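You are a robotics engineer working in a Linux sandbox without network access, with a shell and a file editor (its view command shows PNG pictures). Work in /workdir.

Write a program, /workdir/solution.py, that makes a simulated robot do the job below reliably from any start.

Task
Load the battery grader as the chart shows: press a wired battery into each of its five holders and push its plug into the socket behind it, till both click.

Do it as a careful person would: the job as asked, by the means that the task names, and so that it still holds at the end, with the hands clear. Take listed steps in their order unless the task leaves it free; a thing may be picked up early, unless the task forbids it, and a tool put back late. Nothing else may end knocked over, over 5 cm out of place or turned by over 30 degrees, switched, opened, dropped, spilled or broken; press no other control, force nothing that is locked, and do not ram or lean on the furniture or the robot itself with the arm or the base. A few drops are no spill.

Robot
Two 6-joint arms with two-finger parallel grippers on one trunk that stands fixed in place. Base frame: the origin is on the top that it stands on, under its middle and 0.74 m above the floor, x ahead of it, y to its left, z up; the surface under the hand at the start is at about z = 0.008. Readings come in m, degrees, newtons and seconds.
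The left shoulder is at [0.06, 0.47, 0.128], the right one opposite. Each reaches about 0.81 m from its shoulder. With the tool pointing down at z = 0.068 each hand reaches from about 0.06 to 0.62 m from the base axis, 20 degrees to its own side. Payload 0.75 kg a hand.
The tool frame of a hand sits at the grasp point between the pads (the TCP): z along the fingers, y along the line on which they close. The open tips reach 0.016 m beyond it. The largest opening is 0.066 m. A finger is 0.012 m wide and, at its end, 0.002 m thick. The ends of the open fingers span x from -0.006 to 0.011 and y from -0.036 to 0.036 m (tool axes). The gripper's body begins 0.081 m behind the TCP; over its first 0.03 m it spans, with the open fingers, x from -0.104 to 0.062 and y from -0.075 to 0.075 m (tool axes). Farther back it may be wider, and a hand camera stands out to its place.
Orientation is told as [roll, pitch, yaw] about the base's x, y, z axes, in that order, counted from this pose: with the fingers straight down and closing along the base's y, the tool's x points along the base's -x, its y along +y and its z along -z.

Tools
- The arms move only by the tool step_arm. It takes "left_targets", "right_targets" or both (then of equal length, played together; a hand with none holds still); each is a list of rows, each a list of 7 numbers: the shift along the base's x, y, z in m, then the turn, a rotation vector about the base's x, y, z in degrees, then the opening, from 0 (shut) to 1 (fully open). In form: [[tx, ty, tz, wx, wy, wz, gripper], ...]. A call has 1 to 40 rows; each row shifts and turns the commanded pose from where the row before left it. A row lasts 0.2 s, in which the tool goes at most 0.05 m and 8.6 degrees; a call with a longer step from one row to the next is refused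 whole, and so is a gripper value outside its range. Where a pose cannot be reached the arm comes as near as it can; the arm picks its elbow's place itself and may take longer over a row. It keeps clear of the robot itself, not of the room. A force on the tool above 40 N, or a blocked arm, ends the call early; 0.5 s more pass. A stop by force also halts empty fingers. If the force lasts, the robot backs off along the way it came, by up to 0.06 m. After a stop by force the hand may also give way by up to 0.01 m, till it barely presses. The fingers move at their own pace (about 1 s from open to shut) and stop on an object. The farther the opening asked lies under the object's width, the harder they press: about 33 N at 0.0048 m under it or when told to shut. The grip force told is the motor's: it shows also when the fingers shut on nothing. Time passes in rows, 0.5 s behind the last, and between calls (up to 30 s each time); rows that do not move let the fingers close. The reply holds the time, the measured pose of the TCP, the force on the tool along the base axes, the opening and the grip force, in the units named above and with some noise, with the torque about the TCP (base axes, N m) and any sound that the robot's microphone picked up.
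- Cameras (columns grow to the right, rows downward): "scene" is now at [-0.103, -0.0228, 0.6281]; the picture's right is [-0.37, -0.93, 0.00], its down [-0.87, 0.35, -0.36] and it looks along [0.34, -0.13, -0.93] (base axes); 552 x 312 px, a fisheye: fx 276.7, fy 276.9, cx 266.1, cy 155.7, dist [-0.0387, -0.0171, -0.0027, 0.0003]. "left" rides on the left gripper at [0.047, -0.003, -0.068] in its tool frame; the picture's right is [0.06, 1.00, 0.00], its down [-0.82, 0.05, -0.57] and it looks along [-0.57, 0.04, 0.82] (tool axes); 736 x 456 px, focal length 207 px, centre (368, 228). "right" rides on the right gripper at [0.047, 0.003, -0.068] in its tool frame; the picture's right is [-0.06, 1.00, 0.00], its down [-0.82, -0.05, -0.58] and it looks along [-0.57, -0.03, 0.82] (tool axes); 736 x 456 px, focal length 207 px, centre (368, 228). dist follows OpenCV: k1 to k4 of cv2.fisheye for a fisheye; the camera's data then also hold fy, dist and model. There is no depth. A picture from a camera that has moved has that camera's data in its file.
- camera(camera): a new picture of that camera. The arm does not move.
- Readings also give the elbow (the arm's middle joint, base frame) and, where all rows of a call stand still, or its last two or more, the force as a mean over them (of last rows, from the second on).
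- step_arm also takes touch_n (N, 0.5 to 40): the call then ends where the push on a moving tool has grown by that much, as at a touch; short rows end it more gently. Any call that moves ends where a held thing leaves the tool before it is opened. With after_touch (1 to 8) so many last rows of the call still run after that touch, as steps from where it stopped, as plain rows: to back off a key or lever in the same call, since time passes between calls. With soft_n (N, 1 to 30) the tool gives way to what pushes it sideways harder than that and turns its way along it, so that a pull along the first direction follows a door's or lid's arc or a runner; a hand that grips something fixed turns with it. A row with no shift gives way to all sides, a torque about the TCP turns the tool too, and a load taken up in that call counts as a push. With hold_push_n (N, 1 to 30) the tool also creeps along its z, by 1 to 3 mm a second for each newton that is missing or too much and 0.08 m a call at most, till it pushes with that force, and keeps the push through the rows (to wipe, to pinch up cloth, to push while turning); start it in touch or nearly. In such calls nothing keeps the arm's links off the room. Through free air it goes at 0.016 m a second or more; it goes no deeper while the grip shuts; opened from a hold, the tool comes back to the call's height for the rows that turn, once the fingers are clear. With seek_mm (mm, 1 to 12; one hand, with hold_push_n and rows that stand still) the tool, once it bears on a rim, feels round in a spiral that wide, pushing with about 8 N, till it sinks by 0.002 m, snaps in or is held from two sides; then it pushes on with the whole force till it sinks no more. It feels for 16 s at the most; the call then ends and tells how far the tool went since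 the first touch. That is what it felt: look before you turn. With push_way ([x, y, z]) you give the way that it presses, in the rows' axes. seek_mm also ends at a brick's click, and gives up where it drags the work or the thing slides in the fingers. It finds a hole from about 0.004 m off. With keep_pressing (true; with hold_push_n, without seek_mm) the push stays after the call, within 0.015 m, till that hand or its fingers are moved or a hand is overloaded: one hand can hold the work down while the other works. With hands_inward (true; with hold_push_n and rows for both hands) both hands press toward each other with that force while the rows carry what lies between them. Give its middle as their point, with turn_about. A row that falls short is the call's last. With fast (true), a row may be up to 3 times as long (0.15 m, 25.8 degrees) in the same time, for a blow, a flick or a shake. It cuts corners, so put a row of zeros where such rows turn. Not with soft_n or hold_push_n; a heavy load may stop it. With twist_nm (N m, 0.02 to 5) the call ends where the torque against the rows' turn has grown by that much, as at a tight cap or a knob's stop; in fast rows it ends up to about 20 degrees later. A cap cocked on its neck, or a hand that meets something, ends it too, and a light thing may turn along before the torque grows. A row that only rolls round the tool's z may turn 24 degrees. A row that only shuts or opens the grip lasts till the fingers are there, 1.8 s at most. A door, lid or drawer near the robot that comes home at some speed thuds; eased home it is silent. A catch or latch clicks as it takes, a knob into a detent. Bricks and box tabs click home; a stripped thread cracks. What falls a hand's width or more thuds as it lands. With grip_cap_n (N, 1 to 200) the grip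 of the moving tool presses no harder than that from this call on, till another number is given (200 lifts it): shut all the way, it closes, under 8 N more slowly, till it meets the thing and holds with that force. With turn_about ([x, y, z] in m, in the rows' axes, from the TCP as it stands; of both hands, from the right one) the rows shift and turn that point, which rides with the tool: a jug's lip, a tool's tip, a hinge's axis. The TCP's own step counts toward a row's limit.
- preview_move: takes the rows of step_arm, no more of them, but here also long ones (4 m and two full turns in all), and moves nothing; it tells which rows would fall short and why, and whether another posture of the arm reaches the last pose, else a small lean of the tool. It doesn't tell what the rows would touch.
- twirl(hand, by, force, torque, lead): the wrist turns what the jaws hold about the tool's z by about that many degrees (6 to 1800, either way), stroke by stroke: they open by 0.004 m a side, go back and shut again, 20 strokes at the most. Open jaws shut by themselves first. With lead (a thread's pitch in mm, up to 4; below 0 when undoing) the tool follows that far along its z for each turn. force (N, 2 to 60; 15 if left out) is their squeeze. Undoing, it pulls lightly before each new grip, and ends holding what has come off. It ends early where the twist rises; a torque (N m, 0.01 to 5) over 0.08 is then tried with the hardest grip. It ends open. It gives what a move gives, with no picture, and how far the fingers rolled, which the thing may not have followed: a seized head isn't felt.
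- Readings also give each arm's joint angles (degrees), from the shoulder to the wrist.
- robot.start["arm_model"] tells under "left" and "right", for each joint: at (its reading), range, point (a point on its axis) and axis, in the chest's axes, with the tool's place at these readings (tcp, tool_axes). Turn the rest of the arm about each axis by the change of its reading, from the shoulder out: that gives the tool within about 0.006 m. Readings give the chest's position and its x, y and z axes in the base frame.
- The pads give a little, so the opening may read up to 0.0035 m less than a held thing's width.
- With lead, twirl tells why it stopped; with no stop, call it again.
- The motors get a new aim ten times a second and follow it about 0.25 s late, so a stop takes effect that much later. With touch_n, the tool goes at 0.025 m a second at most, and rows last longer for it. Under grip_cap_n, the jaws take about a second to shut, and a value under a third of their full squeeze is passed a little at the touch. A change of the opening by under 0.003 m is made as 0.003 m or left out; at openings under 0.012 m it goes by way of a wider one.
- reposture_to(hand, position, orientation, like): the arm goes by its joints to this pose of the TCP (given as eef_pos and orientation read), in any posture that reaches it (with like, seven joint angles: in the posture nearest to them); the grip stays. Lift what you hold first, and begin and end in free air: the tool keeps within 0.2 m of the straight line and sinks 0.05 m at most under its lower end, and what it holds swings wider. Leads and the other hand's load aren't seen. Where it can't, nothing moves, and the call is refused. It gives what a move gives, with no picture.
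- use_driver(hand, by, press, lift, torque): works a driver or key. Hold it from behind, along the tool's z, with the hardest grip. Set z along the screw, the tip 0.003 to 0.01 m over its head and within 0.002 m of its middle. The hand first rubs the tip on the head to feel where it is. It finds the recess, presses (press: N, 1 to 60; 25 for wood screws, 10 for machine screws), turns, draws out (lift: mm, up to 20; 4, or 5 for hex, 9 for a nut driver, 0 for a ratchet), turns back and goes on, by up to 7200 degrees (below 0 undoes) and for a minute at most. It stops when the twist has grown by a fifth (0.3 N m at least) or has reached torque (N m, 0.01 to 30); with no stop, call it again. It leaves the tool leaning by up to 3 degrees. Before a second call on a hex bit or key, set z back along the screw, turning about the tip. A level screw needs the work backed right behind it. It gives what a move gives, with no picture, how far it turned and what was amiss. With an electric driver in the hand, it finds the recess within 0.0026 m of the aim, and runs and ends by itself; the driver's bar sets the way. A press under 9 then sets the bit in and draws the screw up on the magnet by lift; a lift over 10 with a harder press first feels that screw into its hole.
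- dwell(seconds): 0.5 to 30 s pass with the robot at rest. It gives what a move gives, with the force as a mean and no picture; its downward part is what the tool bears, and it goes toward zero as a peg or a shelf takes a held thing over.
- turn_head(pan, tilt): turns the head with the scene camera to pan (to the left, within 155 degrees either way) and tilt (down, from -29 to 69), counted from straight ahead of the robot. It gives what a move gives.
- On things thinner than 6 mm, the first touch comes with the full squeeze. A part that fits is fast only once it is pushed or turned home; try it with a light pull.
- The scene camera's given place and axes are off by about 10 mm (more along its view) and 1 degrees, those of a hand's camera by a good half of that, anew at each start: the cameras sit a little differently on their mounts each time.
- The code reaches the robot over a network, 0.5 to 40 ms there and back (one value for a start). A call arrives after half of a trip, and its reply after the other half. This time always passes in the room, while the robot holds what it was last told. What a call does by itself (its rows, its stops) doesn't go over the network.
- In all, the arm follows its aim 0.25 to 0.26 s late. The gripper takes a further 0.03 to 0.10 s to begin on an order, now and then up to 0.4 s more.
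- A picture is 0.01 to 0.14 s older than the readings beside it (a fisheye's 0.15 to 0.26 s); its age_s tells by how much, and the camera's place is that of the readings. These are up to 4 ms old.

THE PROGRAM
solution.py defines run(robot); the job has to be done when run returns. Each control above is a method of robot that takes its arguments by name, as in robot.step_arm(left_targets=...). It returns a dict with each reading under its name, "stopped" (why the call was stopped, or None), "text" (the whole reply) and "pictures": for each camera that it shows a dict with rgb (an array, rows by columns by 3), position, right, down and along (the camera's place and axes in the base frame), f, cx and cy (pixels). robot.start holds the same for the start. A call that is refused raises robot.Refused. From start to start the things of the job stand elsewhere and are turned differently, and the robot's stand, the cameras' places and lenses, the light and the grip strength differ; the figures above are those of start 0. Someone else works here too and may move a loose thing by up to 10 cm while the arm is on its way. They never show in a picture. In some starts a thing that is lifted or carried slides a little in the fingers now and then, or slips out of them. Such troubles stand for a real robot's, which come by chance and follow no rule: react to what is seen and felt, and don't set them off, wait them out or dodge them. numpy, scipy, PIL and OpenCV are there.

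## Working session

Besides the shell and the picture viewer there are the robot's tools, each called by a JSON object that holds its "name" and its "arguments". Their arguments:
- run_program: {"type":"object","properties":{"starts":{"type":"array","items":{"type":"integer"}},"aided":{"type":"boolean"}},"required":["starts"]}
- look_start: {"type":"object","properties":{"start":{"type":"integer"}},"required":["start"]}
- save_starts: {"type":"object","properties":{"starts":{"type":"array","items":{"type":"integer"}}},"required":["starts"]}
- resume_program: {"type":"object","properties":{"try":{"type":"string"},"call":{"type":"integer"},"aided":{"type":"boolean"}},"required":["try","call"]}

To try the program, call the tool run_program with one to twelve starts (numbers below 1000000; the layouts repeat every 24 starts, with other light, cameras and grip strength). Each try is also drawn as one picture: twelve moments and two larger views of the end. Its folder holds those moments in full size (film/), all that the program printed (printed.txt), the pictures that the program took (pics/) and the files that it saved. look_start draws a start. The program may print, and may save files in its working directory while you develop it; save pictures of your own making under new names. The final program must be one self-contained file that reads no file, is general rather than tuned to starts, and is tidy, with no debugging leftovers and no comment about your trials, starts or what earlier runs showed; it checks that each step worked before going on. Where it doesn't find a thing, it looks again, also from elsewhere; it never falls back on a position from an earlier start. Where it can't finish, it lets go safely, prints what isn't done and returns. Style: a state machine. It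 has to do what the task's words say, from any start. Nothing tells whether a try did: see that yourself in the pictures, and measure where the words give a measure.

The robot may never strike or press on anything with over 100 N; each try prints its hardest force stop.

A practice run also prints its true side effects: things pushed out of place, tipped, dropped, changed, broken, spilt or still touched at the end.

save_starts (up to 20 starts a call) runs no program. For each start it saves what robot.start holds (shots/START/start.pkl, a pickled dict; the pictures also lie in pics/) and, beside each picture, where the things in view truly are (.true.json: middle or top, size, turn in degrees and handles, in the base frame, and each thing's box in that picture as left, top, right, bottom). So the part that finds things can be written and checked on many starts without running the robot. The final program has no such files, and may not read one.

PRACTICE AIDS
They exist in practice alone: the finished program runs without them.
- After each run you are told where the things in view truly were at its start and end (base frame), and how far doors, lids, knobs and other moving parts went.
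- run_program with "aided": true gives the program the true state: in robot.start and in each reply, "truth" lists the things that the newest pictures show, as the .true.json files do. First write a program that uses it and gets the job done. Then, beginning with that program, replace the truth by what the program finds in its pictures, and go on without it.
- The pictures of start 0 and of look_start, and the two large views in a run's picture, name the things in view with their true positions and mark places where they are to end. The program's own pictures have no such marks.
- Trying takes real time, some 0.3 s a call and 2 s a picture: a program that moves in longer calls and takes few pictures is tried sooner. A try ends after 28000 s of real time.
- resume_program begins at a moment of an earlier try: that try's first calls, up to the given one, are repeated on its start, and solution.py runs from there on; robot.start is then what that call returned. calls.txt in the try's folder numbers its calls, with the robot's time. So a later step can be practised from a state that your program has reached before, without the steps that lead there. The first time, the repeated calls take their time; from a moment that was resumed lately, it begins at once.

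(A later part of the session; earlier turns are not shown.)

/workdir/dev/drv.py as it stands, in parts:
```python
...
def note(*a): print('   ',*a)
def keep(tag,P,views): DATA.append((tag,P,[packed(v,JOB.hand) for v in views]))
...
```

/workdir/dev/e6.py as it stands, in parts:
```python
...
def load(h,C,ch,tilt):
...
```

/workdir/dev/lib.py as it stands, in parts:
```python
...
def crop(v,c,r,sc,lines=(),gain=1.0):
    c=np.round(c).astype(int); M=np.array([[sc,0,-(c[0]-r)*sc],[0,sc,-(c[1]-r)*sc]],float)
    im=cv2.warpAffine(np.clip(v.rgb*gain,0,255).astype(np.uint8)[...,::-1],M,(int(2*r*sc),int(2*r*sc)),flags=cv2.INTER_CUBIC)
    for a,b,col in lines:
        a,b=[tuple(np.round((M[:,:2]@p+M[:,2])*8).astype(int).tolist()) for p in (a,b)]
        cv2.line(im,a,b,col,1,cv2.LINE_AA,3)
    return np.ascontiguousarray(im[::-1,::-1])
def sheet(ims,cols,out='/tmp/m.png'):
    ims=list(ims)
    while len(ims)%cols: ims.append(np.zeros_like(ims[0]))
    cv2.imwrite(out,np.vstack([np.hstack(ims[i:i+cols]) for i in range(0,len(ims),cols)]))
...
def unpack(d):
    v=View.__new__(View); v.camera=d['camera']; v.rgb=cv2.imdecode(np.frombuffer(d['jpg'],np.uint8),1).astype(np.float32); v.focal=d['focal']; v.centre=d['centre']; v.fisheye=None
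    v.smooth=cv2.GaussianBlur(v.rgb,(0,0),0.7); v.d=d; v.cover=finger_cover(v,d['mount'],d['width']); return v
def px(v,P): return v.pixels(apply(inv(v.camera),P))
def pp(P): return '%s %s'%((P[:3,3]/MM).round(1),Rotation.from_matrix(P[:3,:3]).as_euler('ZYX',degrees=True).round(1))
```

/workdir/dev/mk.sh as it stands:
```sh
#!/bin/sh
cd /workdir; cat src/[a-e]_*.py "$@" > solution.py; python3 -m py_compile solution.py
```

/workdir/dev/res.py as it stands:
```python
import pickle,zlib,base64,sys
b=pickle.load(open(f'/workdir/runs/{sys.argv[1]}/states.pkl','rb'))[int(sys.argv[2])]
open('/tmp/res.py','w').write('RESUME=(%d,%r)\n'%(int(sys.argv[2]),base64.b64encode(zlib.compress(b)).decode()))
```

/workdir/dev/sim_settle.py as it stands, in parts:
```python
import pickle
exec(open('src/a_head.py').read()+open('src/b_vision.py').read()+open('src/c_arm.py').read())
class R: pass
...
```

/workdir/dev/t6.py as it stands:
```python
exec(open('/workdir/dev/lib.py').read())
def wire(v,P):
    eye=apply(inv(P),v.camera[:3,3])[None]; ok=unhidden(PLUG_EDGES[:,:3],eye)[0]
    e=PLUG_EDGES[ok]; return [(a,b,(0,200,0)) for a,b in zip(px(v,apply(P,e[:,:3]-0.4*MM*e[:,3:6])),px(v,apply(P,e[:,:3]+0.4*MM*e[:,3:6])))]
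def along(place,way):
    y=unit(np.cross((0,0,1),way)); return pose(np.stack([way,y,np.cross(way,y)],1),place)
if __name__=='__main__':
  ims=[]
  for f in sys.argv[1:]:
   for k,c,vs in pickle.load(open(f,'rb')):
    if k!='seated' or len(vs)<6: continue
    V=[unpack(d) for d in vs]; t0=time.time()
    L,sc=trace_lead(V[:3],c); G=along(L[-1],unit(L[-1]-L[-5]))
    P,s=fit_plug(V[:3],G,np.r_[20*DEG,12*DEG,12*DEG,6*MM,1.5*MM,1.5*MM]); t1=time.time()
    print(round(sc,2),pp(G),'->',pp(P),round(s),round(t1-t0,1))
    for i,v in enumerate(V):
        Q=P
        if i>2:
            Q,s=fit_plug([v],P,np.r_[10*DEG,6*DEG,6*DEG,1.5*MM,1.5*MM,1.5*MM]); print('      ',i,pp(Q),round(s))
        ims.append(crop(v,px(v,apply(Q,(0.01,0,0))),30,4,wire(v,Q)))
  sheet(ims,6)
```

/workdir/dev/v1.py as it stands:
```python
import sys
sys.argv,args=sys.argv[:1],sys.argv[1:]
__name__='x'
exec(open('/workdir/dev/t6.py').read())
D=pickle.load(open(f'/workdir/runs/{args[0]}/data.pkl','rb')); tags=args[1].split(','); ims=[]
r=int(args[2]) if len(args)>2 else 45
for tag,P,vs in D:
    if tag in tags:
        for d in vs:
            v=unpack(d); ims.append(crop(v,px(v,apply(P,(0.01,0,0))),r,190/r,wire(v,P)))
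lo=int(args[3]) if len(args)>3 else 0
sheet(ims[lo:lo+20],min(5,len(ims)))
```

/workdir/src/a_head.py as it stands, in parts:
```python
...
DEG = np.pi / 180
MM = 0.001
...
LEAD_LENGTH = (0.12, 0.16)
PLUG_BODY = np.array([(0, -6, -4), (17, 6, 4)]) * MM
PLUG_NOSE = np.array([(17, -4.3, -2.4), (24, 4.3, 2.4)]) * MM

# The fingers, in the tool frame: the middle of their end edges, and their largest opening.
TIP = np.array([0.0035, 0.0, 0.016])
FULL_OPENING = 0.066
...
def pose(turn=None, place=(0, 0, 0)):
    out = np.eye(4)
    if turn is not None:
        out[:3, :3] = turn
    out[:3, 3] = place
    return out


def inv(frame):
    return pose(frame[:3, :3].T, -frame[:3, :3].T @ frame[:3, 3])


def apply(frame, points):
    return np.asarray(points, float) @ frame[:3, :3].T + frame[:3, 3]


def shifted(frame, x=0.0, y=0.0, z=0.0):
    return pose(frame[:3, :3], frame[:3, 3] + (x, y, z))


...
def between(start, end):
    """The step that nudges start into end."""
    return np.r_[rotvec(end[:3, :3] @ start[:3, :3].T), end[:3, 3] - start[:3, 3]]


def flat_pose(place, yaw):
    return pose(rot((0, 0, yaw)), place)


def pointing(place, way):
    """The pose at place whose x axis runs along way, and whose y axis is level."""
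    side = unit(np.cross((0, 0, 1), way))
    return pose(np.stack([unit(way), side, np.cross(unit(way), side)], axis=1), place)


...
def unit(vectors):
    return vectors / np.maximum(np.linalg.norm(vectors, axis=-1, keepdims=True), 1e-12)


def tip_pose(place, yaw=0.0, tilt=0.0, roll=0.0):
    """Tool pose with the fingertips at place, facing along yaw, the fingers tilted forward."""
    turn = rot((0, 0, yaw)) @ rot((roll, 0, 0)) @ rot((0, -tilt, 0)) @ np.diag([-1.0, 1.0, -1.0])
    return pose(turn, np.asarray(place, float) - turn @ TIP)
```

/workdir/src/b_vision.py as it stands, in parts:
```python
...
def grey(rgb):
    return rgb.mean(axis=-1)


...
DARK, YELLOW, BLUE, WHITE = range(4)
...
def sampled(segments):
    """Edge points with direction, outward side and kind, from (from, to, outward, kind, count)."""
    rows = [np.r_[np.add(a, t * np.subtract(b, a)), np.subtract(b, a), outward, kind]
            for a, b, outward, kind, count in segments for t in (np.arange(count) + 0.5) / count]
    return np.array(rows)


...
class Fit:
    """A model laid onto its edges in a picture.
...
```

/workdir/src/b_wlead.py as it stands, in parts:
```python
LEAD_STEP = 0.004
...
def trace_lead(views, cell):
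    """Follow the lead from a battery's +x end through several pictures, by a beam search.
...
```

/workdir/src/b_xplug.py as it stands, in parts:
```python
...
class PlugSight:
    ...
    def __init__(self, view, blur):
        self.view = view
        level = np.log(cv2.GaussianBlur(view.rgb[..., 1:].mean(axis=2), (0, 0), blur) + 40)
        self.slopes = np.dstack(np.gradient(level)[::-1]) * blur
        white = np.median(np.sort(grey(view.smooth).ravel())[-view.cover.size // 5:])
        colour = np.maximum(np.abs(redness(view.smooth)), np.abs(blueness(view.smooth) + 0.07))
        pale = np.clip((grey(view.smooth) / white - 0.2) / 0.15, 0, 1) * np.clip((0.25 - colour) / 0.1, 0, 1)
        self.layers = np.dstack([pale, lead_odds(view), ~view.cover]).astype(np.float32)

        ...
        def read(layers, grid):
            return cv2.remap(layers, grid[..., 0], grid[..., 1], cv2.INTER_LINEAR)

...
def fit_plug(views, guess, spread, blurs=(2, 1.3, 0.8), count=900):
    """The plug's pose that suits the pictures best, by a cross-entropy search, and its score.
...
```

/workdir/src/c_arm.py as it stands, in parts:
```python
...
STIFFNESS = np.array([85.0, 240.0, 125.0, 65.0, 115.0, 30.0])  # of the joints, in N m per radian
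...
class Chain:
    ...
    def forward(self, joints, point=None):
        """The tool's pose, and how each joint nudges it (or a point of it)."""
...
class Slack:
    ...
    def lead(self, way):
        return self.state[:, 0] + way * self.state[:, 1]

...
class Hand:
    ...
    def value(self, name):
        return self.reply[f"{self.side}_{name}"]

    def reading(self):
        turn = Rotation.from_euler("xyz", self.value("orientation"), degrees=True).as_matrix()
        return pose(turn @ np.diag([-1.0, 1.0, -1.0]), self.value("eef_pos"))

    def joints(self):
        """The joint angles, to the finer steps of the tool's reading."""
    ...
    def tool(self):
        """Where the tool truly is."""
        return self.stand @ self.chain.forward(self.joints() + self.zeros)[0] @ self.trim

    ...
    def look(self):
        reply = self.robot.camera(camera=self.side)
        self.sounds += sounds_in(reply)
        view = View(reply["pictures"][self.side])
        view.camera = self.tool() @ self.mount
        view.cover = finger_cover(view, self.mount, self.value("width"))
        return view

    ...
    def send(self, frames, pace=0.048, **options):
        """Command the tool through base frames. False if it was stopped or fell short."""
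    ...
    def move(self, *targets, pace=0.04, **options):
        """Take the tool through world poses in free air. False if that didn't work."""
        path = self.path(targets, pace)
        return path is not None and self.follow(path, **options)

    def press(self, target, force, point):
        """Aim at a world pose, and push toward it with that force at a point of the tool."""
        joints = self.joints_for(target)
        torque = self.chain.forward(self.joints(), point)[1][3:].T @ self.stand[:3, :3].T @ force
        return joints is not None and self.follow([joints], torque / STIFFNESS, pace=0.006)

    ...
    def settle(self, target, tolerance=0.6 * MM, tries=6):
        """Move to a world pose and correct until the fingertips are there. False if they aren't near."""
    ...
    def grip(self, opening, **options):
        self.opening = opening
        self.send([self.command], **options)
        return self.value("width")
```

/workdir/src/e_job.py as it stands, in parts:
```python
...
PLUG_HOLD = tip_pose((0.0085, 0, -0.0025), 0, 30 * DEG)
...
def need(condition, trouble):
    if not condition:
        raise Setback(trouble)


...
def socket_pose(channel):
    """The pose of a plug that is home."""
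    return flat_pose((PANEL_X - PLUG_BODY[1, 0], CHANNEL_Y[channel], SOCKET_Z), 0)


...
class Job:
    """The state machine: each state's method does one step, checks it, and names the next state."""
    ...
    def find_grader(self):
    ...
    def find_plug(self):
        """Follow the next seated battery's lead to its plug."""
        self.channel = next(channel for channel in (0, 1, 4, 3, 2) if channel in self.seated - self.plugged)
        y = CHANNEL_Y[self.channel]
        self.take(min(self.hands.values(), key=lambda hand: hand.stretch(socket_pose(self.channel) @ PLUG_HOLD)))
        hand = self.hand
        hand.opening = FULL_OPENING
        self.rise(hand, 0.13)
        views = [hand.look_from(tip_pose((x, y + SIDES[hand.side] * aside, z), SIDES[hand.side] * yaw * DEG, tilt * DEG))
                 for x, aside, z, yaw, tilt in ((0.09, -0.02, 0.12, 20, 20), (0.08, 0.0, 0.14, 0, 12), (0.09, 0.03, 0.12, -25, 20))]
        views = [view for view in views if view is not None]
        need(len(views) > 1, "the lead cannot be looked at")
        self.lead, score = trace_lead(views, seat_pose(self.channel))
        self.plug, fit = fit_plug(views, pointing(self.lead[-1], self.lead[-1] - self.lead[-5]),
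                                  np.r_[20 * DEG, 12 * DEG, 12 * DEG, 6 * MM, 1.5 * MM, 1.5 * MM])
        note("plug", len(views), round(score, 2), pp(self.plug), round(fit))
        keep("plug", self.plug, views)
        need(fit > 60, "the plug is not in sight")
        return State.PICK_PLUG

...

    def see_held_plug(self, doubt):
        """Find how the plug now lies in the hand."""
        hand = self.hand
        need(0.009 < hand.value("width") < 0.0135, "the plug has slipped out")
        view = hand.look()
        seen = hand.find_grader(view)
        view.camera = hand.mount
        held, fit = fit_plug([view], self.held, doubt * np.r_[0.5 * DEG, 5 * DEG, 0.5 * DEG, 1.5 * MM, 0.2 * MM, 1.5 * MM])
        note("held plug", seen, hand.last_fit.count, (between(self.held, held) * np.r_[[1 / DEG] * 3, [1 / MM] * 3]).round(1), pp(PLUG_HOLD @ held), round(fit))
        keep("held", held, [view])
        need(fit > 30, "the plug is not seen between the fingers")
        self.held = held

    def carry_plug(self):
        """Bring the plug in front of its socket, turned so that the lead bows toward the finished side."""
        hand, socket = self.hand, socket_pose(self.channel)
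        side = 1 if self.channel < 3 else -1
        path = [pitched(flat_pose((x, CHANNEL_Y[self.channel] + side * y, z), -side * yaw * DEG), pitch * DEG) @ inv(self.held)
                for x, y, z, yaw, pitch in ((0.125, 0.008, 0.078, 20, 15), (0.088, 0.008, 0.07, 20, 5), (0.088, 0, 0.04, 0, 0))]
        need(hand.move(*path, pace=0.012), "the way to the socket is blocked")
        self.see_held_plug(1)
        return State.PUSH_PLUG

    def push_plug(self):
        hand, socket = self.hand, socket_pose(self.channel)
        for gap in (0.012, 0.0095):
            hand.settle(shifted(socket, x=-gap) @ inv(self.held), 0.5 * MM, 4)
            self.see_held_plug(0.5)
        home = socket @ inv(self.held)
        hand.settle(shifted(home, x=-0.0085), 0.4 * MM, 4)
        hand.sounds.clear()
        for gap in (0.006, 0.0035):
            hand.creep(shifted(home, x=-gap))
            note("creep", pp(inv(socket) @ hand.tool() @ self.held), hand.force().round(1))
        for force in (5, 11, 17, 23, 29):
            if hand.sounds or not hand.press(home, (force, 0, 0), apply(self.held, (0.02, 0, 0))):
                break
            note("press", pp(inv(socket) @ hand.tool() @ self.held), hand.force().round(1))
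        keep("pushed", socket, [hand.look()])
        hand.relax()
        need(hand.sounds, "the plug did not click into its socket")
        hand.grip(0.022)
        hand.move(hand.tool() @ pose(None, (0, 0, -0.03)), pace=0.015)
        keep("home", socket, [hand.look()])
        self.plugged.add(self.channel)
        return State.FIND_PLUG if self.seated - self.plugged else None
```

View /tmp/m.png

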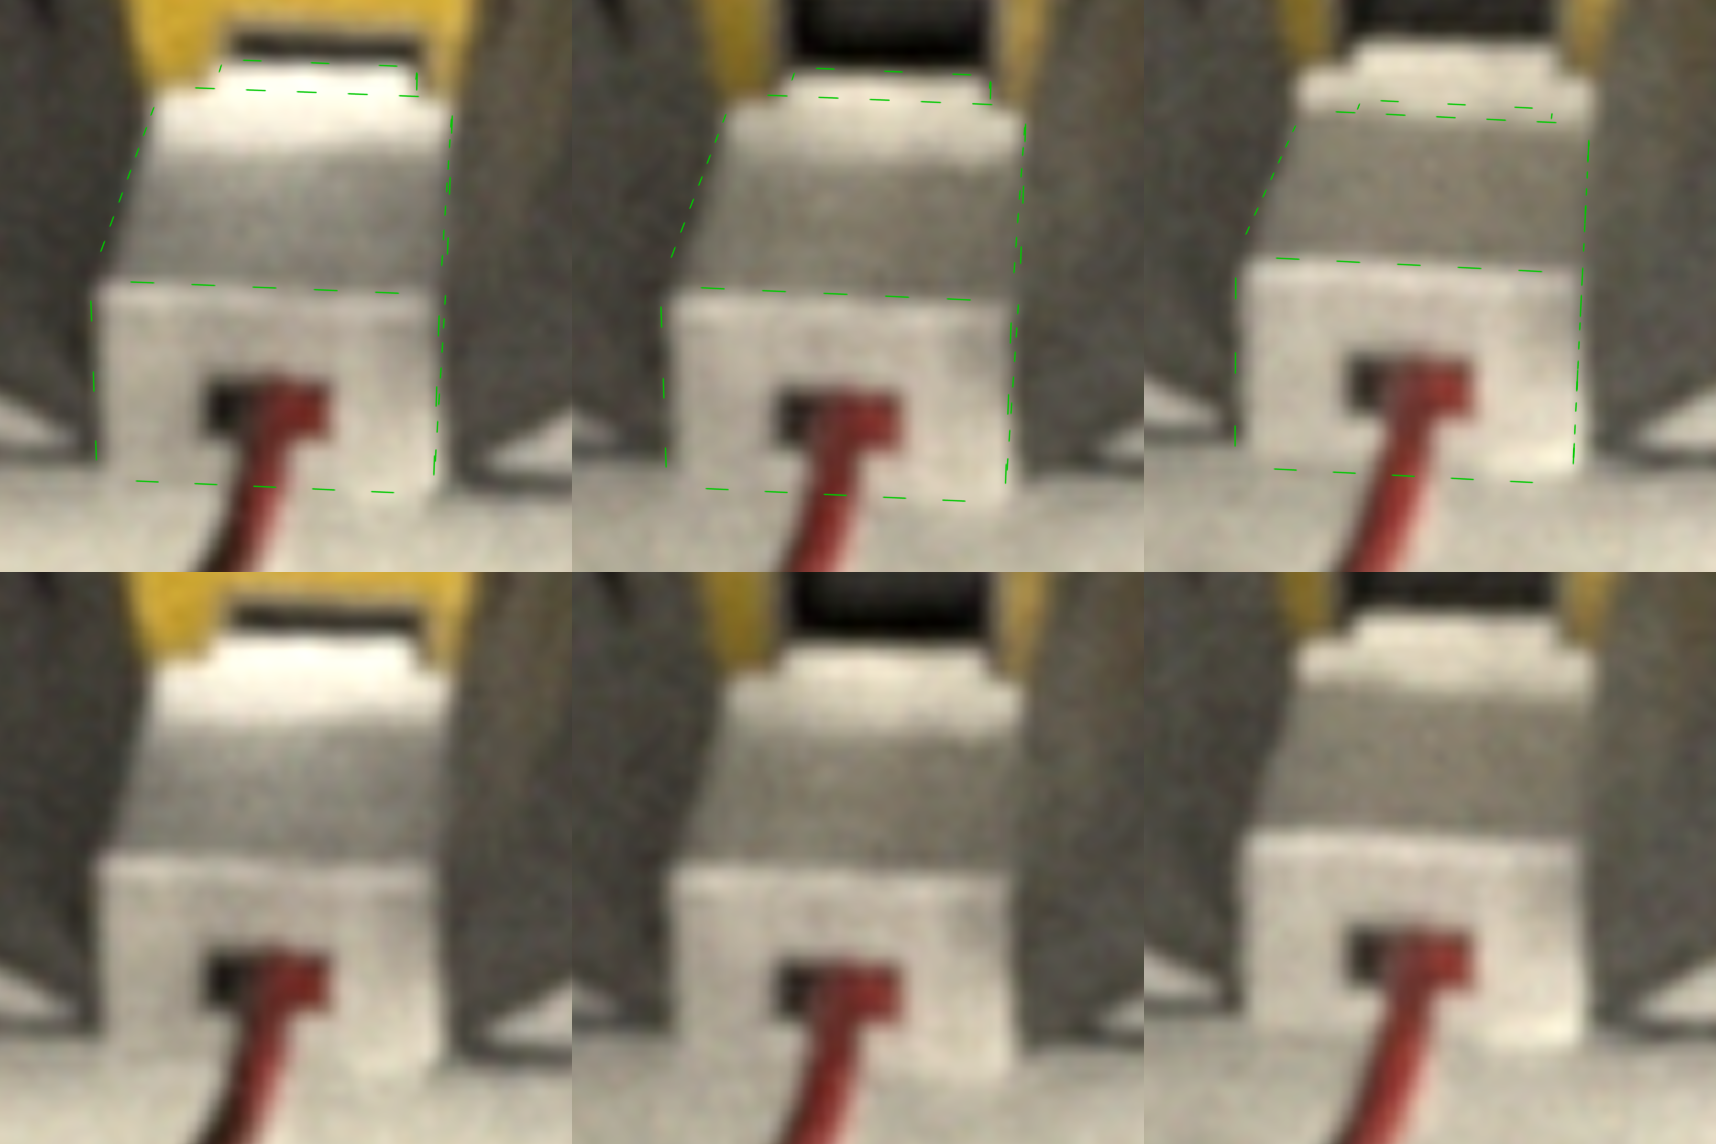

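```bash
cd /workdir && python3 - <<'E'
s=open('src/b_xplug.py').read()
s=s.replace('''        level = np.log(cv2.GaussianBlur(view.rgb[..., 1:].mean(axis=2), (0, 0), blur) + 40)
        self.slopes = np.dstack(np.gradient(level)[::-1]) * blur
        white = np.median(np.sort(grey(view.smooth).ravel())[-view.cover.size // 5:])
''','''        white = np.percentile(grey(view.smooth), 90)
        level = cv2.GaussianBlur(view.rgb[..., 1:].mean(axis=2), (0, 0), blur) / white
        self.slopes = np.dstack(np.gradient(level)[::-1]).astype(np.float32) * blur
''')
s+='''

def held_plug_outline(eye):
    """The edges of a plug between the fingers that show in any light: tip, rear face's sides, lead's root."""
    (_, wide, high), (tip, nose_wide, nose_high) = PLUG_BODY[1], PLUG_NOSE[1]
    return sampled([((tip, -0.8 * nose_wide, nose_high), (tip, 0.8 * nose_wide, nose_high), (0, 0, 1), WHITE, 8),
                    ((0, -1.6 * MM, ROOT_Z), (0, 1.6 * MM, ROOT_Z), (0, 0, 1), DARK, 6)]
                   + [((0, side * wide, -0.4 * high), (0, side * wide, 0.8 * high), (0, side, 0), WHITE, 5) for side in (1, -1)])
'''
open('src/b_xplug.py','w').write(s)
s=open('src/a_head.py').read()
s=s.replace('''
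# The fingers, in the tool frame''','''ROOT_Z = 0.5 * MM

# The fingers, in the tool frame''')
open('src/a_head.py','w').write(s)
E
cat > /tmp/a.py <<'E'
__name__='x'
exec(open('/workdir/dev/t6.py').read())
D=pickle.load(open('/workdir/runs/025_start0/data.pkl','rb')); ims=[]
HOLD=tip_pose((0.0085, 0, -0.0025), 0, 30 * DEG)
for tag,P,vs in D:
    if tag in('held','pushed'):
        v=unpack(vs[0]); v.camera=v.d['mount']; f=Fit(v,held_plug_outline,v.camera,inv(HOLD),np.r_[1 * DEG, 5 * DEG, 1 * DEG, 1.5 * MM, 0.5 * MM, 1.5 * MM],(6,3,2),PLUG_BODY.mean(0)); Q=f.pose; print(pp(HOLD@Q),f.count,f.doubt*np.r_[[1/DEG]*3,[1e3]*3], pp(v.d['tool']@Q))
        c=px(v,apply(Q,(0.008,0,0)))
        ims+=[crop(v,c,24,9,wire(v,Q),1.8)]
sheet(ims,4)
E
python3 /tmp/a.py; cp /tmp/m.png /tmp/m1.png; python3 dev/t6.py runs/022_start0/data.pkl runs/022_start3/data.pkl runs/020_start3/data.pkl
```

```text
[ 0.3 -0.   0.3] [ 0.   1.4 -0.2] 24 [0.923 0.52  0.95  0.781 0.18  0.424] [ 86.5 131.   39.6] [ 0.3  1.6 -0.7]
[0.3 0.  0.2] [ 0.   1.  -0.3] 24 [0.923 0.52  0.949 0.775 0.179 0.427] [ 97.6 131.8  32.2] [-0.7  3.   0.3]
[-0.  -0.   0.5] [ 0.1  1.5 -0.2] 24 [0.923 0.521 0.95  0.795 0.18  0.43 ] [ 99.9 131.3  33. ] [-0.4  5.2 -0.2]
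[-0.3 -0.1  0.3] [ 0.1  1.5 -0.2] 24 [0.917 0.509 0.949 0.756 0.177 0.414] [103.3 131.8  34.6] [-0.2  5.3  0.6]
0.59 [155.2 -64.9  74.1] [ -5.8 -15.2  -0. ] -> [152.4 -63.9  75.8] [  2.5 -28.8   3.3] 175 1.9
       3 [152.2 -64.6  76. ] [  1.1 -26.6   4.5] 124
       4 [153.7 -63.5  75.8] [ -0.9 -26.    4.5] 114
       5 [151.8 -63.4  76. ] [  2.4 -23.4   1.3] 114
0.56 [ 153.  -138.9   77.2] [ -0.8 -27.5   0. ] -> [ 151.8 -138.9   77. ] [ -3.1 -24.    1. ] 155 1.8
       3 [ 151.4 -139.3   76.7] [ -1.6 -25.2  -3.5] 90
       4 [ 152.9 -138.5   76.3] [ -2.6 -23.5  -0.7] 111
       5 [ 151.4 -138.1   76.9] [ -1.7 -22.2   1.5] 119
0.54 [154.2 139.8  73.2] [ -2.3 -11.5   0. ] -> [151.1 140.6  77. ] [  6.5 -24.8  -1.4] 168 1.7
       3 [152.5 142.1  76.4] [  5.7 -28.    0.6] 61
       4 [152.2 141.3  76.6] [  7.5 -26.4   1.8] 112
       5 [151.6 140.5  76.7] [  6.5 -26.7   4.8] 112
0.62 [154.9 -74.9  74.2] [ -1.3 -15.5   0. ] -> [152.1 -74.9  76.5] [ -5.7 -27.8   2.6] 169 1.8
       3 [152.2 -75.7  75.9] [ -6.  -25.2   0.8] 105
       4 [153.7 -75.2  75.9] [ -4.1 -24.8  -1.3] 124
       5 [152.  -74.5  76.8] [ -4.8 -24.4  -2.3] 132
0.62 [ 149.4 -131.3   75.7] [ -9.2 -24.4   0. ] -> [ 148.9 -130.2   75.9] [  1.2 -28.6   1.7] 212 1.7
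       3 [ 149.4 -131.1   75.9] [ -0.6 -24.9   2.5] 117
       4 [ 147.8 -130.3   75.9] [  0.1 -26.    2.5] 112
       5 [ 149.9 -129.7   75.1] [  0.4 -30.3  -0.2] 123
0.68 [147.5  70.9  77.9] [ -7.9 -38.6   0. ] -> [149.6  71.7  77.5] [  4.2 -26.7  -1.6] 153 1.6
       3 [150.3  72.6  76.5] [  3.4 -27.1   3.3] 106
       4 [149.3  72.4  77.5] [  2.5 -25.6   1.7] 93
       5 [150.5  71.3  76.2] [  2.8 -24.    2.6] 120
0.51 [120.5 -15.7  11. ] [94.3 -1.1  0. ] -> [117.6 -15.2  15.1] [88.   8.3 32.5] 168 1.7
       3 [117.6 -15.2  15.1] [87.9  8.2 32.4] 0
       4 [117.6 -15.2  15.1] [87.9  8.2 32.4] 0
       5 [116.7 -14.9  15.8] [86.2 10.6 30.2] 84
0.48 [127.1 -92.5   8.1] [ 6.  60.4 -0. ] -> [129.7 -95.5   5.8] [-7.3 60.9  5.7] 28 1.7
       3 [129.6 -94.4   4.5] [ 6.8 55.  44.9] -4
       4 [128.5 -98.2   4. ] [ 7.  44.  34.9] 11
       5 [129.1 -98.8   3.1] [-0.8 54.6 21.8] -4
```

View /tmp/m1.png

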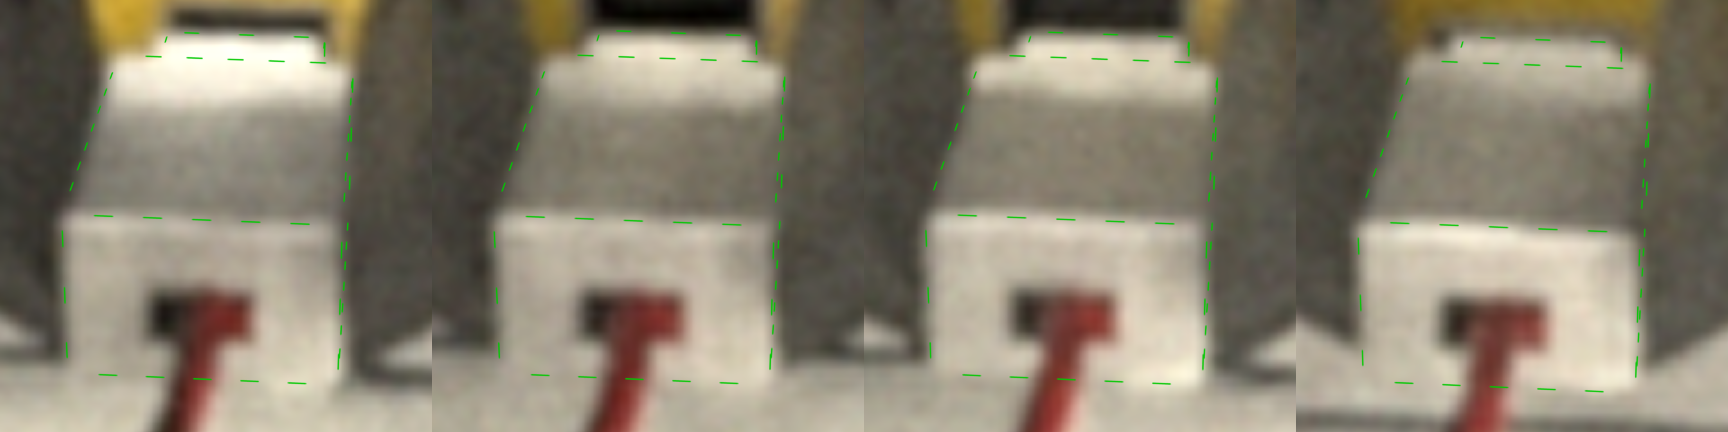

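```bash
cd /workdir && python3 - <<'E'
s=open('src/e_job.py').read()
a=s.index('    def see_held_plug'); b=s.index('    def carry_plug')
s=s[:a]+'''    def see_held_plug(self):
        """Find how the plug now lies in the hand."""
        hand = self.hand
        need(0.009 < hand.value("width") < 0.0135, "the plug has slipped out")
        view = hand.look()
        seen = hand.find_grader(view)
        spread = [1 * DEG, 5 * DEG, 1 * DEG, 1 * MM, 0.5 * MM, 1.5 * MM]
        fit = Fit(view, held_plug_outline, hand.mount, self.held, spread, (6, 3, 2), PLUG_BODY.mean(axis=0))
        note("held plug", seen, hand.last_fit.count, hand.surprise[3:] / MM, pp(PLUG_HOLD @ fit.pose), fit.count, "at", pp(inv(socket_pose(self.channel)) @ hand.tool() @ fit.pose))
        view.camera = hand.mount
        keep("held", fit.pose, [view])
        need(fit.count >= 19, "the plug is not seen between the fingers")
        self.held = fit.pose

'''+s[b:]
s=s.replace("self.see_held_plug(1)","self.see_held_plug()").replace("self.see_held_plug(0.5)","self.see_held_plug()")
s=s.replace('''        keep("pushed", socket, [hand.look()])
''','''        self.see_held_plug()
''')
open('src/e_job.py','w').write(s)
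E
python3 dev/res.py 025_start0 239; dev/mk.sh dev/x_dev.py dev/drv.py /tmp/res.py
```

```text
(no output)
```

{"name": "resume_program", "arguments": {"try": "025_start0", "call": 239}}

```text
start 0: the program ran to its end; ended at 319 s after 40 calls; force stops 0; side effects: none; picture: runs/026_start0/film.png
truly, at the start (base frame, m): red battery lead middle [0.414, 0.308, 0.003]; wired battery middle [0.315, 0.32, 0.009], turned -101.0 degrees; white lead plug middle [0.491, 0.286, 0.004], turned -101.0 degrees; red battery lead middle [0.394, 0.239, 0.003]; wired battery middle [0.296, 0.263, 0.009], turned -99.0 degrees; white lead plug middle [0.474, 0.236, 0.004], turned -99.0 degrees; red battery lead middle [0.24, 0.18, 0.003]; wired battery middle [0.147, 0.142, 0.009], turned -72.0 degrees; white lead plug middle [0.318, 0.197, 0.004], turned -72.0 degrees; red battery lead middle [0.465, -0.386, 0.003]; wired battery middle [0.364, -0.386, 0.009], turned -85.0 degrees; white lead plug middle [0.543, -0.369, 0.004], turned -85.0 degrees; red battery lead middle [0.284, -0.376, 0.003]; wired battery middle [0.197, -0.326, 0.009], turned -125.0 degrees; white lead plug middle [0.344, -0.429, 0.004], turned -125.0 degrees; loading chart middle [0.658, -0.058, 0.133], turned -88.0 degrees
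truly, at the end (base frame, m): red battery lead middle [0.402, 0.069, 0.021]; wired battery middle [0.331, 0.052, 0.021], turned -90.0 degrees; white lead plug middle [0.45, 0.052, 0.034], turned -90.0 degrees; red battery lead middle [0.424, -0.025, 0.042]; wired battery middle [0.331, -0.014, 0.021], turned -90.0 degrees; white lead plug middle [0.492, -0.019, 0.083], turned -94.0 degrees; red battery lead middle [0.424, -0.067, 0.04]; wired battery middle [0.331, -0.08, 0.021], turned -90.0 degrees; red battery lead middle [0.424, -0.225, 0.041]; wired battery middle [0.331, -0.212, 0.021], turned -90.0 degrees; white lead plug middle [0.492, -0.222, 0.083], turned -96.0 degrees; red battery lead middle [0.424, -0.136, 0.042]; wired battery middle [0.331, -0.146, 0.021], turned -90.0 degrees; white lead plug middle [0.492, -0.143, 0.083], turned -87.0 degrees; loading chart middle [0.658, -0.058, 0.133], turned -88.0 degrees
CARRY_PLUG 239 left 0
    held plug True 74 [-0.6106  0.0645  0.6253] [-0.2 -0.1  0.6] [ 0.   1.6 -0.1] 24 at [-21.7  -1.    6.4] [ 0.3  1.9 -0.6]
PUSH_PLUG 241 left 0
    held plug True 58 [-0.3599  0.3662  0.3665] [ 0.  -0.1  0.5] [ 0.1  1.2 -0.3] 24 at [-11.9   0.1   0.2] [-0.5 -0.6  0.2]
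    held plug True 56 [-0.1819  0.3603  0.1574] [-0.  -0.   0.5] [ 0.1  1.5 -0.6] 24 at [-9.2 -0.3 -0.8] [ 0.   0.3 -0.4]
    creep [-7.1 -0.3 -0.5] [-0.3  0.2  0.3] [-0.5  0.5  0. ]
    creep [-6.7 -0.5 -0.5] [-0.4  0.2  0.2] [-3.7  2.7  0.6]
    press [-5.3 -1.2 -0.2] [-0.6  0.4  0.2] [-11.8   7.    2.2]
    press [-5.  -1.5 -0.3] [-0.1  0.5  0.1] [-19.1   7.8   1.8]
    press [-4.6 -1.6 -0.6] [0.2 0.4 0.2] [-24.2   7.7   1.6]
    press [-4.3 -1.5 -0.8] [-0.1  0.4  0.4] [-26.7   6.7  -0.4]
   [261] ['heard: snap', 'stopped in row 4 (left hand): the arm was blocked; the commanded pose is now the measured one']
    held plug True 54 [ 0.2333  0.2949 -0.1865] [-0.  -0.1  0.5] [-0.   5.9 -0.7] 24 at [ 1.4 -0.   0.1] [-0.3  4.4 -0.4]
FIND_PLUG 266 left 0
    plug 3 0.53 [157.5  63.5  64.5] [ 4.5 31.6  3.9] -15
SETBACK the plug is not in sight
    right tip [ 91.8  36.2 122.1] rot [  4.2 -18.9  25.4] F [2.6 3.9 1.4] w 0.066 g 0.0 n 277
```

```bash
cd /workdir && cat > dev/v2.py <<'E'
import sys
sys.argv,args=sys.argv[:1],sys.argv[1:]
__name__='x'
exec(open('/workdir/dev/t6.py').read())
D=[d for d in pickle.load(open(f'/workdir/runs/{args[0]}/data.pkl','rb')) if d[0]=='plug']
tag,P,vs=D[int(args[1])]; V=[unpack(d) for d in vs]; y=0.066*(2-int(args[2]))
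L,sc=trace_lead(V,flat_pose((0,y,0.02),0)); print(sc,(L[-8:]/MM).round(1))
ims=[]
for v in V:
    p=px(v,L); c=(p.min(0)+p.max(0))/2
    ims.append(crop(v,c,150,2,[(a,a+0.3,(0,255,0)) for a in p]+wire(v,P)))
sheet(ims,3)
E
python3 dev/v2.py 026_start0 0 1
```

```text
0.52911753656047 [[139.6  60.9  71.1]
 [143.5  61.7  71.6]
 [147.4  62.4  72.1]
 [151.4  62.7  72.3]
 [155.1  63.   70.7]
 [158.5  63.3  68.6]
 [161.7  63.2  66.3]
 [164.7  63.4  63.7]]
```

View /tmp/m.png

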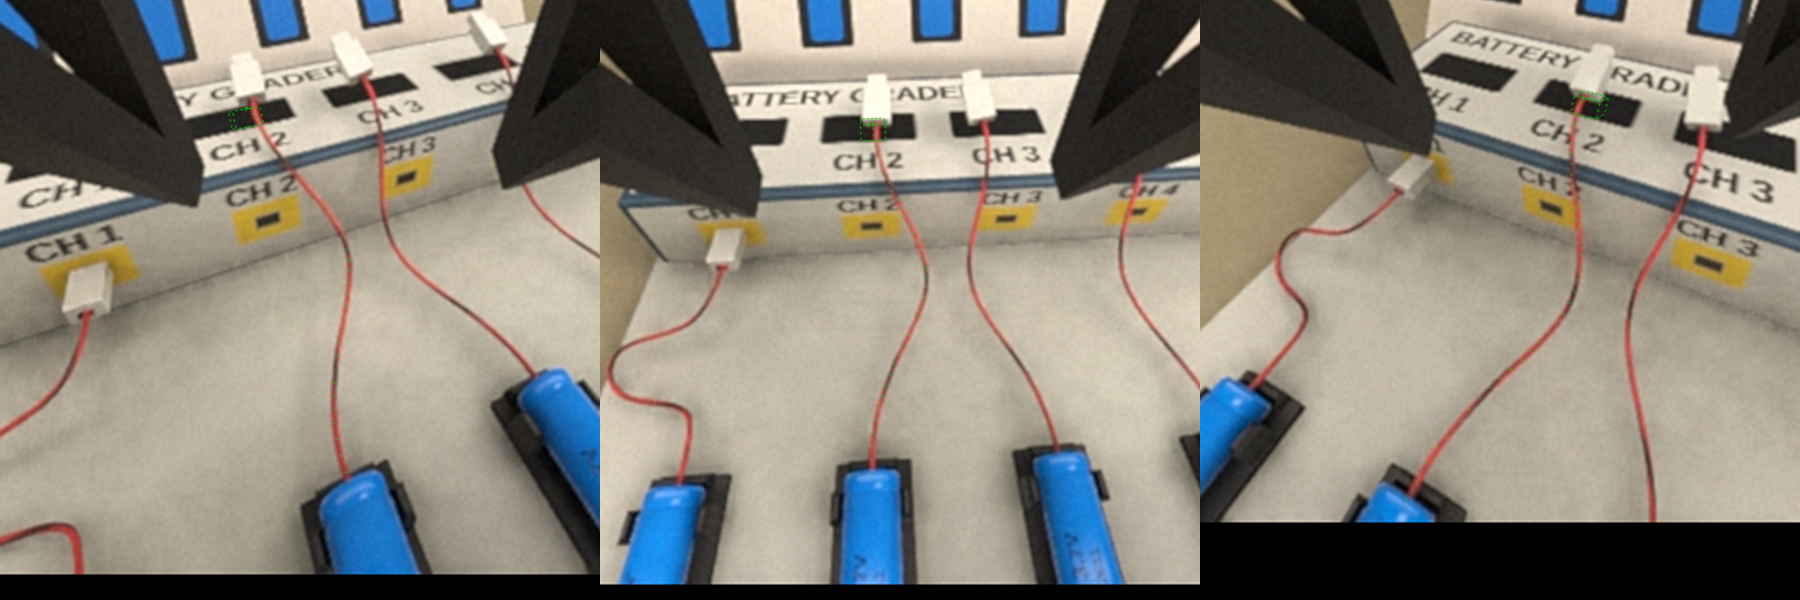

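```bash
cd /workdir && cat >> src/b_xplug.py <<'E'


def locate_plug(views, lead):
    """The pose and score of the plug at the far end of a traced lead."""
    spread = np.r_[25 * DEG, 14 * DEG, 14 * DEG, 3 * MM, 2 * MM, 2 * MM]
    ends = range(len(lead) - 1, int(LEAD_LENGTH[0] / LEAD_STEP) - 1, -2)
    fits = [fit_plug(views, pointing(lead[end], lead[end] - lead[end - 5]), spread, (1.6,), 400) for end in ends]
    return fit_plug(views, max(fits, key=lambda fit: fit[1])[0], spread / 2, (1.3, 0.8))
E
cat > /tmp/a.py <<'E'
__name__='x'
exec(open('/workdir/dev/t6.py').read())
sets=[]
for f in ('022_start0','022_start3','020_start3'):
    sets+=[(c,vs[:3]) for k,c,vs in pickle.load(open(f'/workdir/runs/{f}/data.pkl','rb')) if k=='seated' and len(vs)>=6]
sets+=[(flat_pose((0,y,0.02),0),vs) for f,y in (('025_start0',0.132),('026_start0',0.066)) for k,c,vs in pickle.load(open(f'/workdir/runs/{f}/data.pkl','rb')) if k=='plug']
for c,vs in sets:
    V=[unpack(d) for d in vs]; t=time.time(); L,sc=trace_lead(V,c); P,s=locate_plug(V,L)
    d=np.linalg.norm(L-P[:3,3],axis=1); i=d.argmin(); print(round(sc,2),len(L),'nearest',i,round(d[i]/MM,1),round(i*4+((P[:3,3]-L[i])@P[:3,0])/MM,1),pp(P),round(s),round(time.time()-t,1))
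E
python3 /tmp/a.py
```

```text
0.59 38 nearest 36 3.8 145.7 [151.5 -64.1  76.9] [  2.  -24.5   1.9] 175 2.8
0.56 38 nearest 37 1.4 146.7 [ 151.6 -138.9   77.1] [ -2.1 -24.8   0.3] 156 2.6
0.54 37 nearest 35 4.8 143.0 [151.  140.5  77.1] [  8.3 -27.3  -2.7] 167 2.8
0.62 38 nearest 36 3.5 146.1 [151.6 -75.2  76.9] [ -4.9 -26.2   2.1] 168 3.0
0.62 37 nearest 36 1.4 143.7 [ 148.9 -130.1   76. ] [  1.  -29.8   1.8] 213 2.7
0.68 36 nearest 35 2.3 141.7 [149.6  71.6  77.2] [  3.5 -26.1  -1.1] 158 2.4
0.51 38 nearest 37 5.3 147.8 [117.5 -15.4  15.3] [89.1  6.4 33.9] 169 2.8
0.48 41 nearest 40 4.7 164.0 [129.5 -95.7   5.6] [-35.   61.  -17.1] 40 3.4
0.55 37 nearest 35 4.7 142.6 [150.6 136.2  77.5] [  2.8 -28.3   4.3] 151 2.5
0.53 41 nearest 36 4.0 147.1 [153.2  61.   75.5] [ -1.7 -27.5  -2.5] 140 3.4
```

```bash
cd /workdir && sed -i 's/^LEAD_LENGTH = .*/LEAD_LENGTH = (0.132, 0.156)/' src/a_head.py && python3 - <<'E'
s=open('src/e_job.py').read()
a=s.index('        self.plug, fit = fit_plug(views, pointing('); b=s.index('        note("plug", len(views)')
s=s[:a]+'        self.plug, fit = locate_plug(views, self.lead)\n'+s[b:]
open('src/e_job.py','w').write(s)
E
cat > /tmp/e.py <<'E'
def push_plug(self):
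    hand, socket = self.hand, socket_pose(self.channel)
    for gap in (0.012, 0.0095):
        hand.settle(shifted(socket, x=-gap) @ inv(self.held), 0.5 * MM, 4)
        self.see_held_plug()
    home = socket @ inv(self.held)
    hand.settle(shifted(home, x=-0.0085), 0.4 * MM, 4)
    def rep(t): note(t, pp(inv(socket) @ hand.tool() @ self.held), hand.force().round(1),'cmd-read',(between(hand.reading(),hand.command)*np.r_[[1/DEG]*3,[1e3]*3]).round(1),hand.robot.n)
    rep('start')
    point=apply(self.held, (0.02, 0, 0))
    for force in (0,5,11):
        hand.press(home, (force, 0, 0), point); rep('press')
    J=hand.chain.forward(hand.joints(),point)[1]; J0=hand.chain.forward(hand.joints())[1]
    d=J0@((J[3:].T@hand.stand[:3,:3].T@(1,0,0))/STIFFNESS); print('per N',d*np.r_[[1/DEG]*3,[1e3]*3])
    way=unit(d[3:])
    for f in (12,18,24,30):
        r=hand.robot.step_arm(**{hand.side+'_targets':[[0,0,0,0,0,0,0]]*10},hold_push_n=f,push_way=[float(x) for x in way]); hand.reply=r; rep('hold %d'%f); print(r['text'][:900])
        if 'snap' in r['text']: break
    hand.send([hand.command]*3); rep('still')
    hand.grip(0.022); rep('open')
    hand.move(hand.tool() @ pose(None, (0, 0, -0.03)), pace=0.015); rep('back')
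Job.push_plug=push_plug
E
python3 dev/res.py 026_start0 241; dev/mk.sh dev/x_dev.py dev/drv.py /tmp/res.py /tmp/e.py; head -3 runs/026_start0/calls.txt; tail -3 runs/026_start0/calls.txt
```

```text
1 3.0 s step_arm
2 5.7 s step_arm
3 6.9 s turn_head
277 315.4 s camera
278 318.2 s step_arm
279 319.3 s step_arm
```

{"name": "resume_program", "arguments": {"try": "026_start0", "call": 241}}

```text
start 0: the program ran to its end; ended at 308 s after 23 calls; force stops 1, the hardest at 40 N; side effects: none; picture: runs/027_start0/film.png
truly, at the start (base frame, m): red battery lead middle [0.414, 0.308, 0.003]; wired battery middle [0.315, 0.32, 0.009], turned -101.0 degrees; white lead plug middle [0.491, 0.286, 0.004], turned -101.0 degrees; red battery lead middle [0.394, 0.239, 0.003]; wired battery middle [0.296, 0.263, 0.009], turned -99.0 degrees; white lead plug middle [0.474, 0.236, 0.004], turned -99.0 degrees; red battery lead middle [0.24, 0.18, 0.003]; wired battery middle [0.147, 0.142, 0.009], turned -72.0 degrees; white lead plug middle [0.318, 0.197, 0.004], turned -72.0 degrees; red battery lead middle [0.465, -0.386, 0.003]; wired battery middle [0.364, -0.386, 0.009], turned -85.0 degrees; white lead plug middle [0.543, -0.369, 0.004], turned -85.0 degrees; red battery lead middle [0.284, -0.376, 0.003]; wired battery middle [0.197, -0.326, 0.009], turned -125.0 degrees; white lead plug middle [0.344, -0.429, 0.004], turned -125.0 degrees; loading chart middle [0.658, -0.058, 0.133], turned -88.0 degrees
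truly, at the end (base frame, m): red battery lead middle [0.398, 0.072, 0.021]; wired battery middle [0.331, 0.052, 0.021], turned -90.0 degrees; white lead plug middle [0.444, 0.053, 0.034], turned -100.0 degrees; red battery lead middle [0.424, -0.025, 0.042]; wired battery middle [0.331, -0.014, 0.021], turned -90.0 degrees; red battery lead middle [0.424, -0.067, 0.04]; wired battery middle [0.331, -0.08, 0.021], turned -90.0 degrees; red battery lead middle [0.424, -0.225, 0.041]; wired battery middle [0.331, -0.212, 0.021], turned -90.0 degrees; white lead plug middle [0.492, -0.222, 0.083], turned -96.0 degrees; red battery lead middle [0.424, -0.136, 0.042]; wired battery middle [0.331, -0.146, 0.021], turned -90.0 degrees; white lead plug middle [0.492, -0.143, 0.083], turned -87.0 degrees; loading chart middle [0.658, -0.058, 0.133], turned -88.0 degrees
['stopped in row 8 (left hand): the force on the tool passed its limit at 40 N (the readings are from after the stop); the commanded pose is now the measured one']
    hold 24 [-4.3 -0.2 -0.5] [-2.2  2.1  1.4] [-1.1  1.1 -0.3] cmd-read [-1.8 -4.3  5.4 40.1 18.6  9.8] 260
time_s: 302.0
left_eef_pos: [0.4409, 0.0606, 0.044]
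left_orientation: [3.2, -27.8, -2.8]
left_force: [-1.1, 1.1, -0.3]
left_mean force: [-33.07, 15.92, 4.54]
left_moment: [-0.03, -0.01, 0.0]
left_width: 0.0109
left_grasp_force: 33.0
left_joint angles: [55.3, 36.8, 0.0, 75.1, -28.8, 56.6, 67.0]
left_elbow: [0.189, 0.283, 0.333]
right_eef_pos: [0.2884, -0.4732, 0.2229]
right_orientation: [0.3, -1.8, 0.6]
right_force: [-0.5, 1.1, 0.3]
right_mean force: [0.54, 0.33, -0.63]
right_moment: [-0.04, 0.06, 0.02]
right_width: 0.066
right_grasp_force: 0.0
right_joint angles: [-1.1, -25.9, 0.0, 116.2, 0.4, 88.0, -1.7]
right_elbow: [-0.0181, -0.4689, 0.424]
left joints allow a turn about the tool's z of: [240.0, -100.0]
chest position: [0.0001, 0.0, 0.1279]
chest axes: [[1.0, -0.0001, 0.0], [0.0001, 1.0, 0.0], [0.0, 0.0, 1.0]]
head pan, tilt: [-0.1, 68.0]
stops so far: 1, the hardest at 40 N
stopped i
    hold 30 [-3.8  0.3  0.1] [-5.7  5.4  2.5] [-24.4  10.6   0.3] cmd-read [-2.8 -7.7  9.1 39.4 19.2  9.3] 261
time_s: 304.5
left_eef_pos: [0.4416, 0.06, 0.0445]
left_orientation: [4.1, -24.3, -6.9]
left_force: [-24.5, 10.4, 0.3]
left_mean force: [-12.46, 6.06, -0.07]
left_moment: [-0.03, 0.12, -0.05]
left_width: 0.0109
left_grasp_force: 33.3
left_joint angles: [54.2, 37.3, 0.0, 73.0, -24.3, 58.2, 59.0]
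left_elbow: [0.1941, 0.2841, 0.3299]
right_eef_pos: [0.2884, -0.4732, 0.2229]
right_orientation: [0.3, -1.8, 0.6]
right_force: [0.9, 0.5, 0.9]
right_mean force: [0.42, 0.13, 0.3]
right_moment: [0.04, -0.01, 0.01]
right_width: 0.066
right_grasp_force: 0.1
right_joint angles: [-1.1, -25.9, 0.0, 116.2, 0.4, 88.0, -1.7]
right_elbow: [-0.0181, -0.4689, 0.424]
left joints allow a turn about the tool's z of: [230.0, -110.0]
chest position: [0.0001, 0.0, 0.1279]
chest axes: [[1.0, 0.0, 0.0], [0.0, 1.0, 0.0], [0.0, 0.0, 1.0]]
head pan, tilt: [-0.1, 68.0]
stops so far: 1, the hardest at 40 N
    still [-3.8  0.3  0.1] [-5.7  5.4  2.5] [-24.2  11.7  -0.3] cmd-read [-2.8 -7.7  9.1 39.4 19.2  9.3] 262
    open [ 1.9 -2.3  3.3] [-5.8  4.7  1.2] [-19.9   2.6   0.3] cmd-read [-1.5 -7.   9.2 33.8 21.5  6.1] 263
    back [-2.2  9.  30. ] [-10.3  10.    3. ] [-0.  -0.4 -1.3] cmd-read [ -2.5  -5.4   5.  -10.1 -12.2   7.3] 264
```

```bash
cd /workdir && grep -v '^left_\|^right_\|^chest\|^head\|^time' runs/027_start0/printed.txt | head -40 | cut -c1-260; tail -24 runs/027_start0/calls.txt | tr '\n' ';'; python3 dev/v1.py 027_start0 held
```

```text
PUSH_PLUG 241 left 0
    held plug True 57 [-0.1745  0.3322  0.1525] [ 0.  -0.1  0.5] [ 0.   1.3 -0.3] 24 at [-12.1  -0.6   0.1] [ 0.  -1.   0.2]
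    held plug True 56 [0.3839 0.5451 0.3389] [ 0.1 -0.   0.6] [ 0.1  1.8 -0.6] 24 at [-8.8  0.8 -0.6] [ 0.2  0.9 -0.3]
    start [-8.7 -0.1 -0.1] [-0.3  0.3  0.9] [-2.7  3.1  0.2] cmd-read [-0.2  0.1  0.6  5.1 -2.3  0.6] 254
    press [-5.1 -1.3 -0.3] [-0.2  0.6  0.3] [-6.5  5.1  3.1] cmd-read [-0.6 -0.5  0.8 10.7 -0.5  0.7] 255
    press [-5.  -1.6 -0.6] [0.  0.4 0.1] [-13.7   3.2   9.1] cmd-read [-0.3 -1.3  2.1 24.5 10.7  2.5] 256
    press [-5.  -1.8 -0.8] [-0.2  0.4  0.2] [-20.    9.4   4. ] cmd-read [-0.7 -2.5  3.3 40.8 19.5 10.1] 257
per N [-0.0323 -0.158   0.2141  2.555   1.5268  0.7511]
    hold 12 [-4.9 -1.7 -0.8] [-0.3  0.4  0.3] [-21.7  11.3   4.8] cmd-read [-0.8 -2.5  3.3 40.7 19.4 10.1] 258
left joints allow a turn about the tool's z of: [240.0, -100.0]
    hold 18 [-4.8 -1.4 -0.7] [-1.5  1.1  0.9] [-29.6  14.5   5.7] cmd-read [-1.3 -3.3  4.6 40.6 19.4 10. ] 259
left joints allow a turn about the tool's z of: [240.0, -100.0]
   [260] ['stopped in row 8 (left hand): the force on the tool passed its limit at 40 N (the readings are from after the stop); the commanded pose is now the measured one']
    hold 24 [-4.3 -0.2 -0.5] [-2.2  2.1  1.4] [-1.1  1.1 -0.3] cmd-read [-1.8 -4.3  5.4 40.1 18.6  9.8] 260
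left joints allow a turn about the tool's z of: [240.0, -100.0]
stops so far: 1, the hardest at 40 N
stopped i
    hold 30 [-3.8  0.3  0.1] [-5.7  5.4  2.5] [-24.4  10.6   0.3] cmd-read [-2.8 -7.7  9.1 39.4 19.2  9.3] 261
left joints allow a turn about the tool's z of: [230.0, -110.0]
stops so far: 1, the hardest at 40 N
    still [-3.8  0.3  0.1] [-5.7  5.4  2.5] [-24.2  11.7  -0.3] cmd-read [-2.8 -7.7  9.1 39.4 19.2  9.3] 262
    open [ 1.9 -2.3  3.3] [-5.8  4.7  1.2] [-19.9   2.6   0.3] cmd-read [-1.5 -7.   9.2 33.8 21.5  6.1] 263
    back [-2.2  9.  30. ] [-10.3  10.    3. ] [-0.  -0.4 -1.3] cmd-read [ -2.5  -5.4   5.  -10.1 -12.2   7.3] 264
241 280.9 s camera;242 281.8 s step_arm;243 282.7 s step_arm;244 283.6 s step_arm;245 284.5 s step_arm;246 284.5 s camera;247 285.5 s step_arm;248 286.4 s step_arm;249 287.3 s step_arm;250 288.2 s step_arm;251 288.2 s camera;252 289.2 s step_arm;253 290.1 s step_arm;254 291.0 s step_arm;255 292.1 s step_arm;256 293.4 s step_arm;257 295.0 s step_arm;258 297.5 s step_arm;259 300.0 s step_arm;260 302.0 s step_arm;261 304.5 s step_arm;262 305.6 s step_arm;263 306.5 s step_arm;264 308.1 s step_arm;
```

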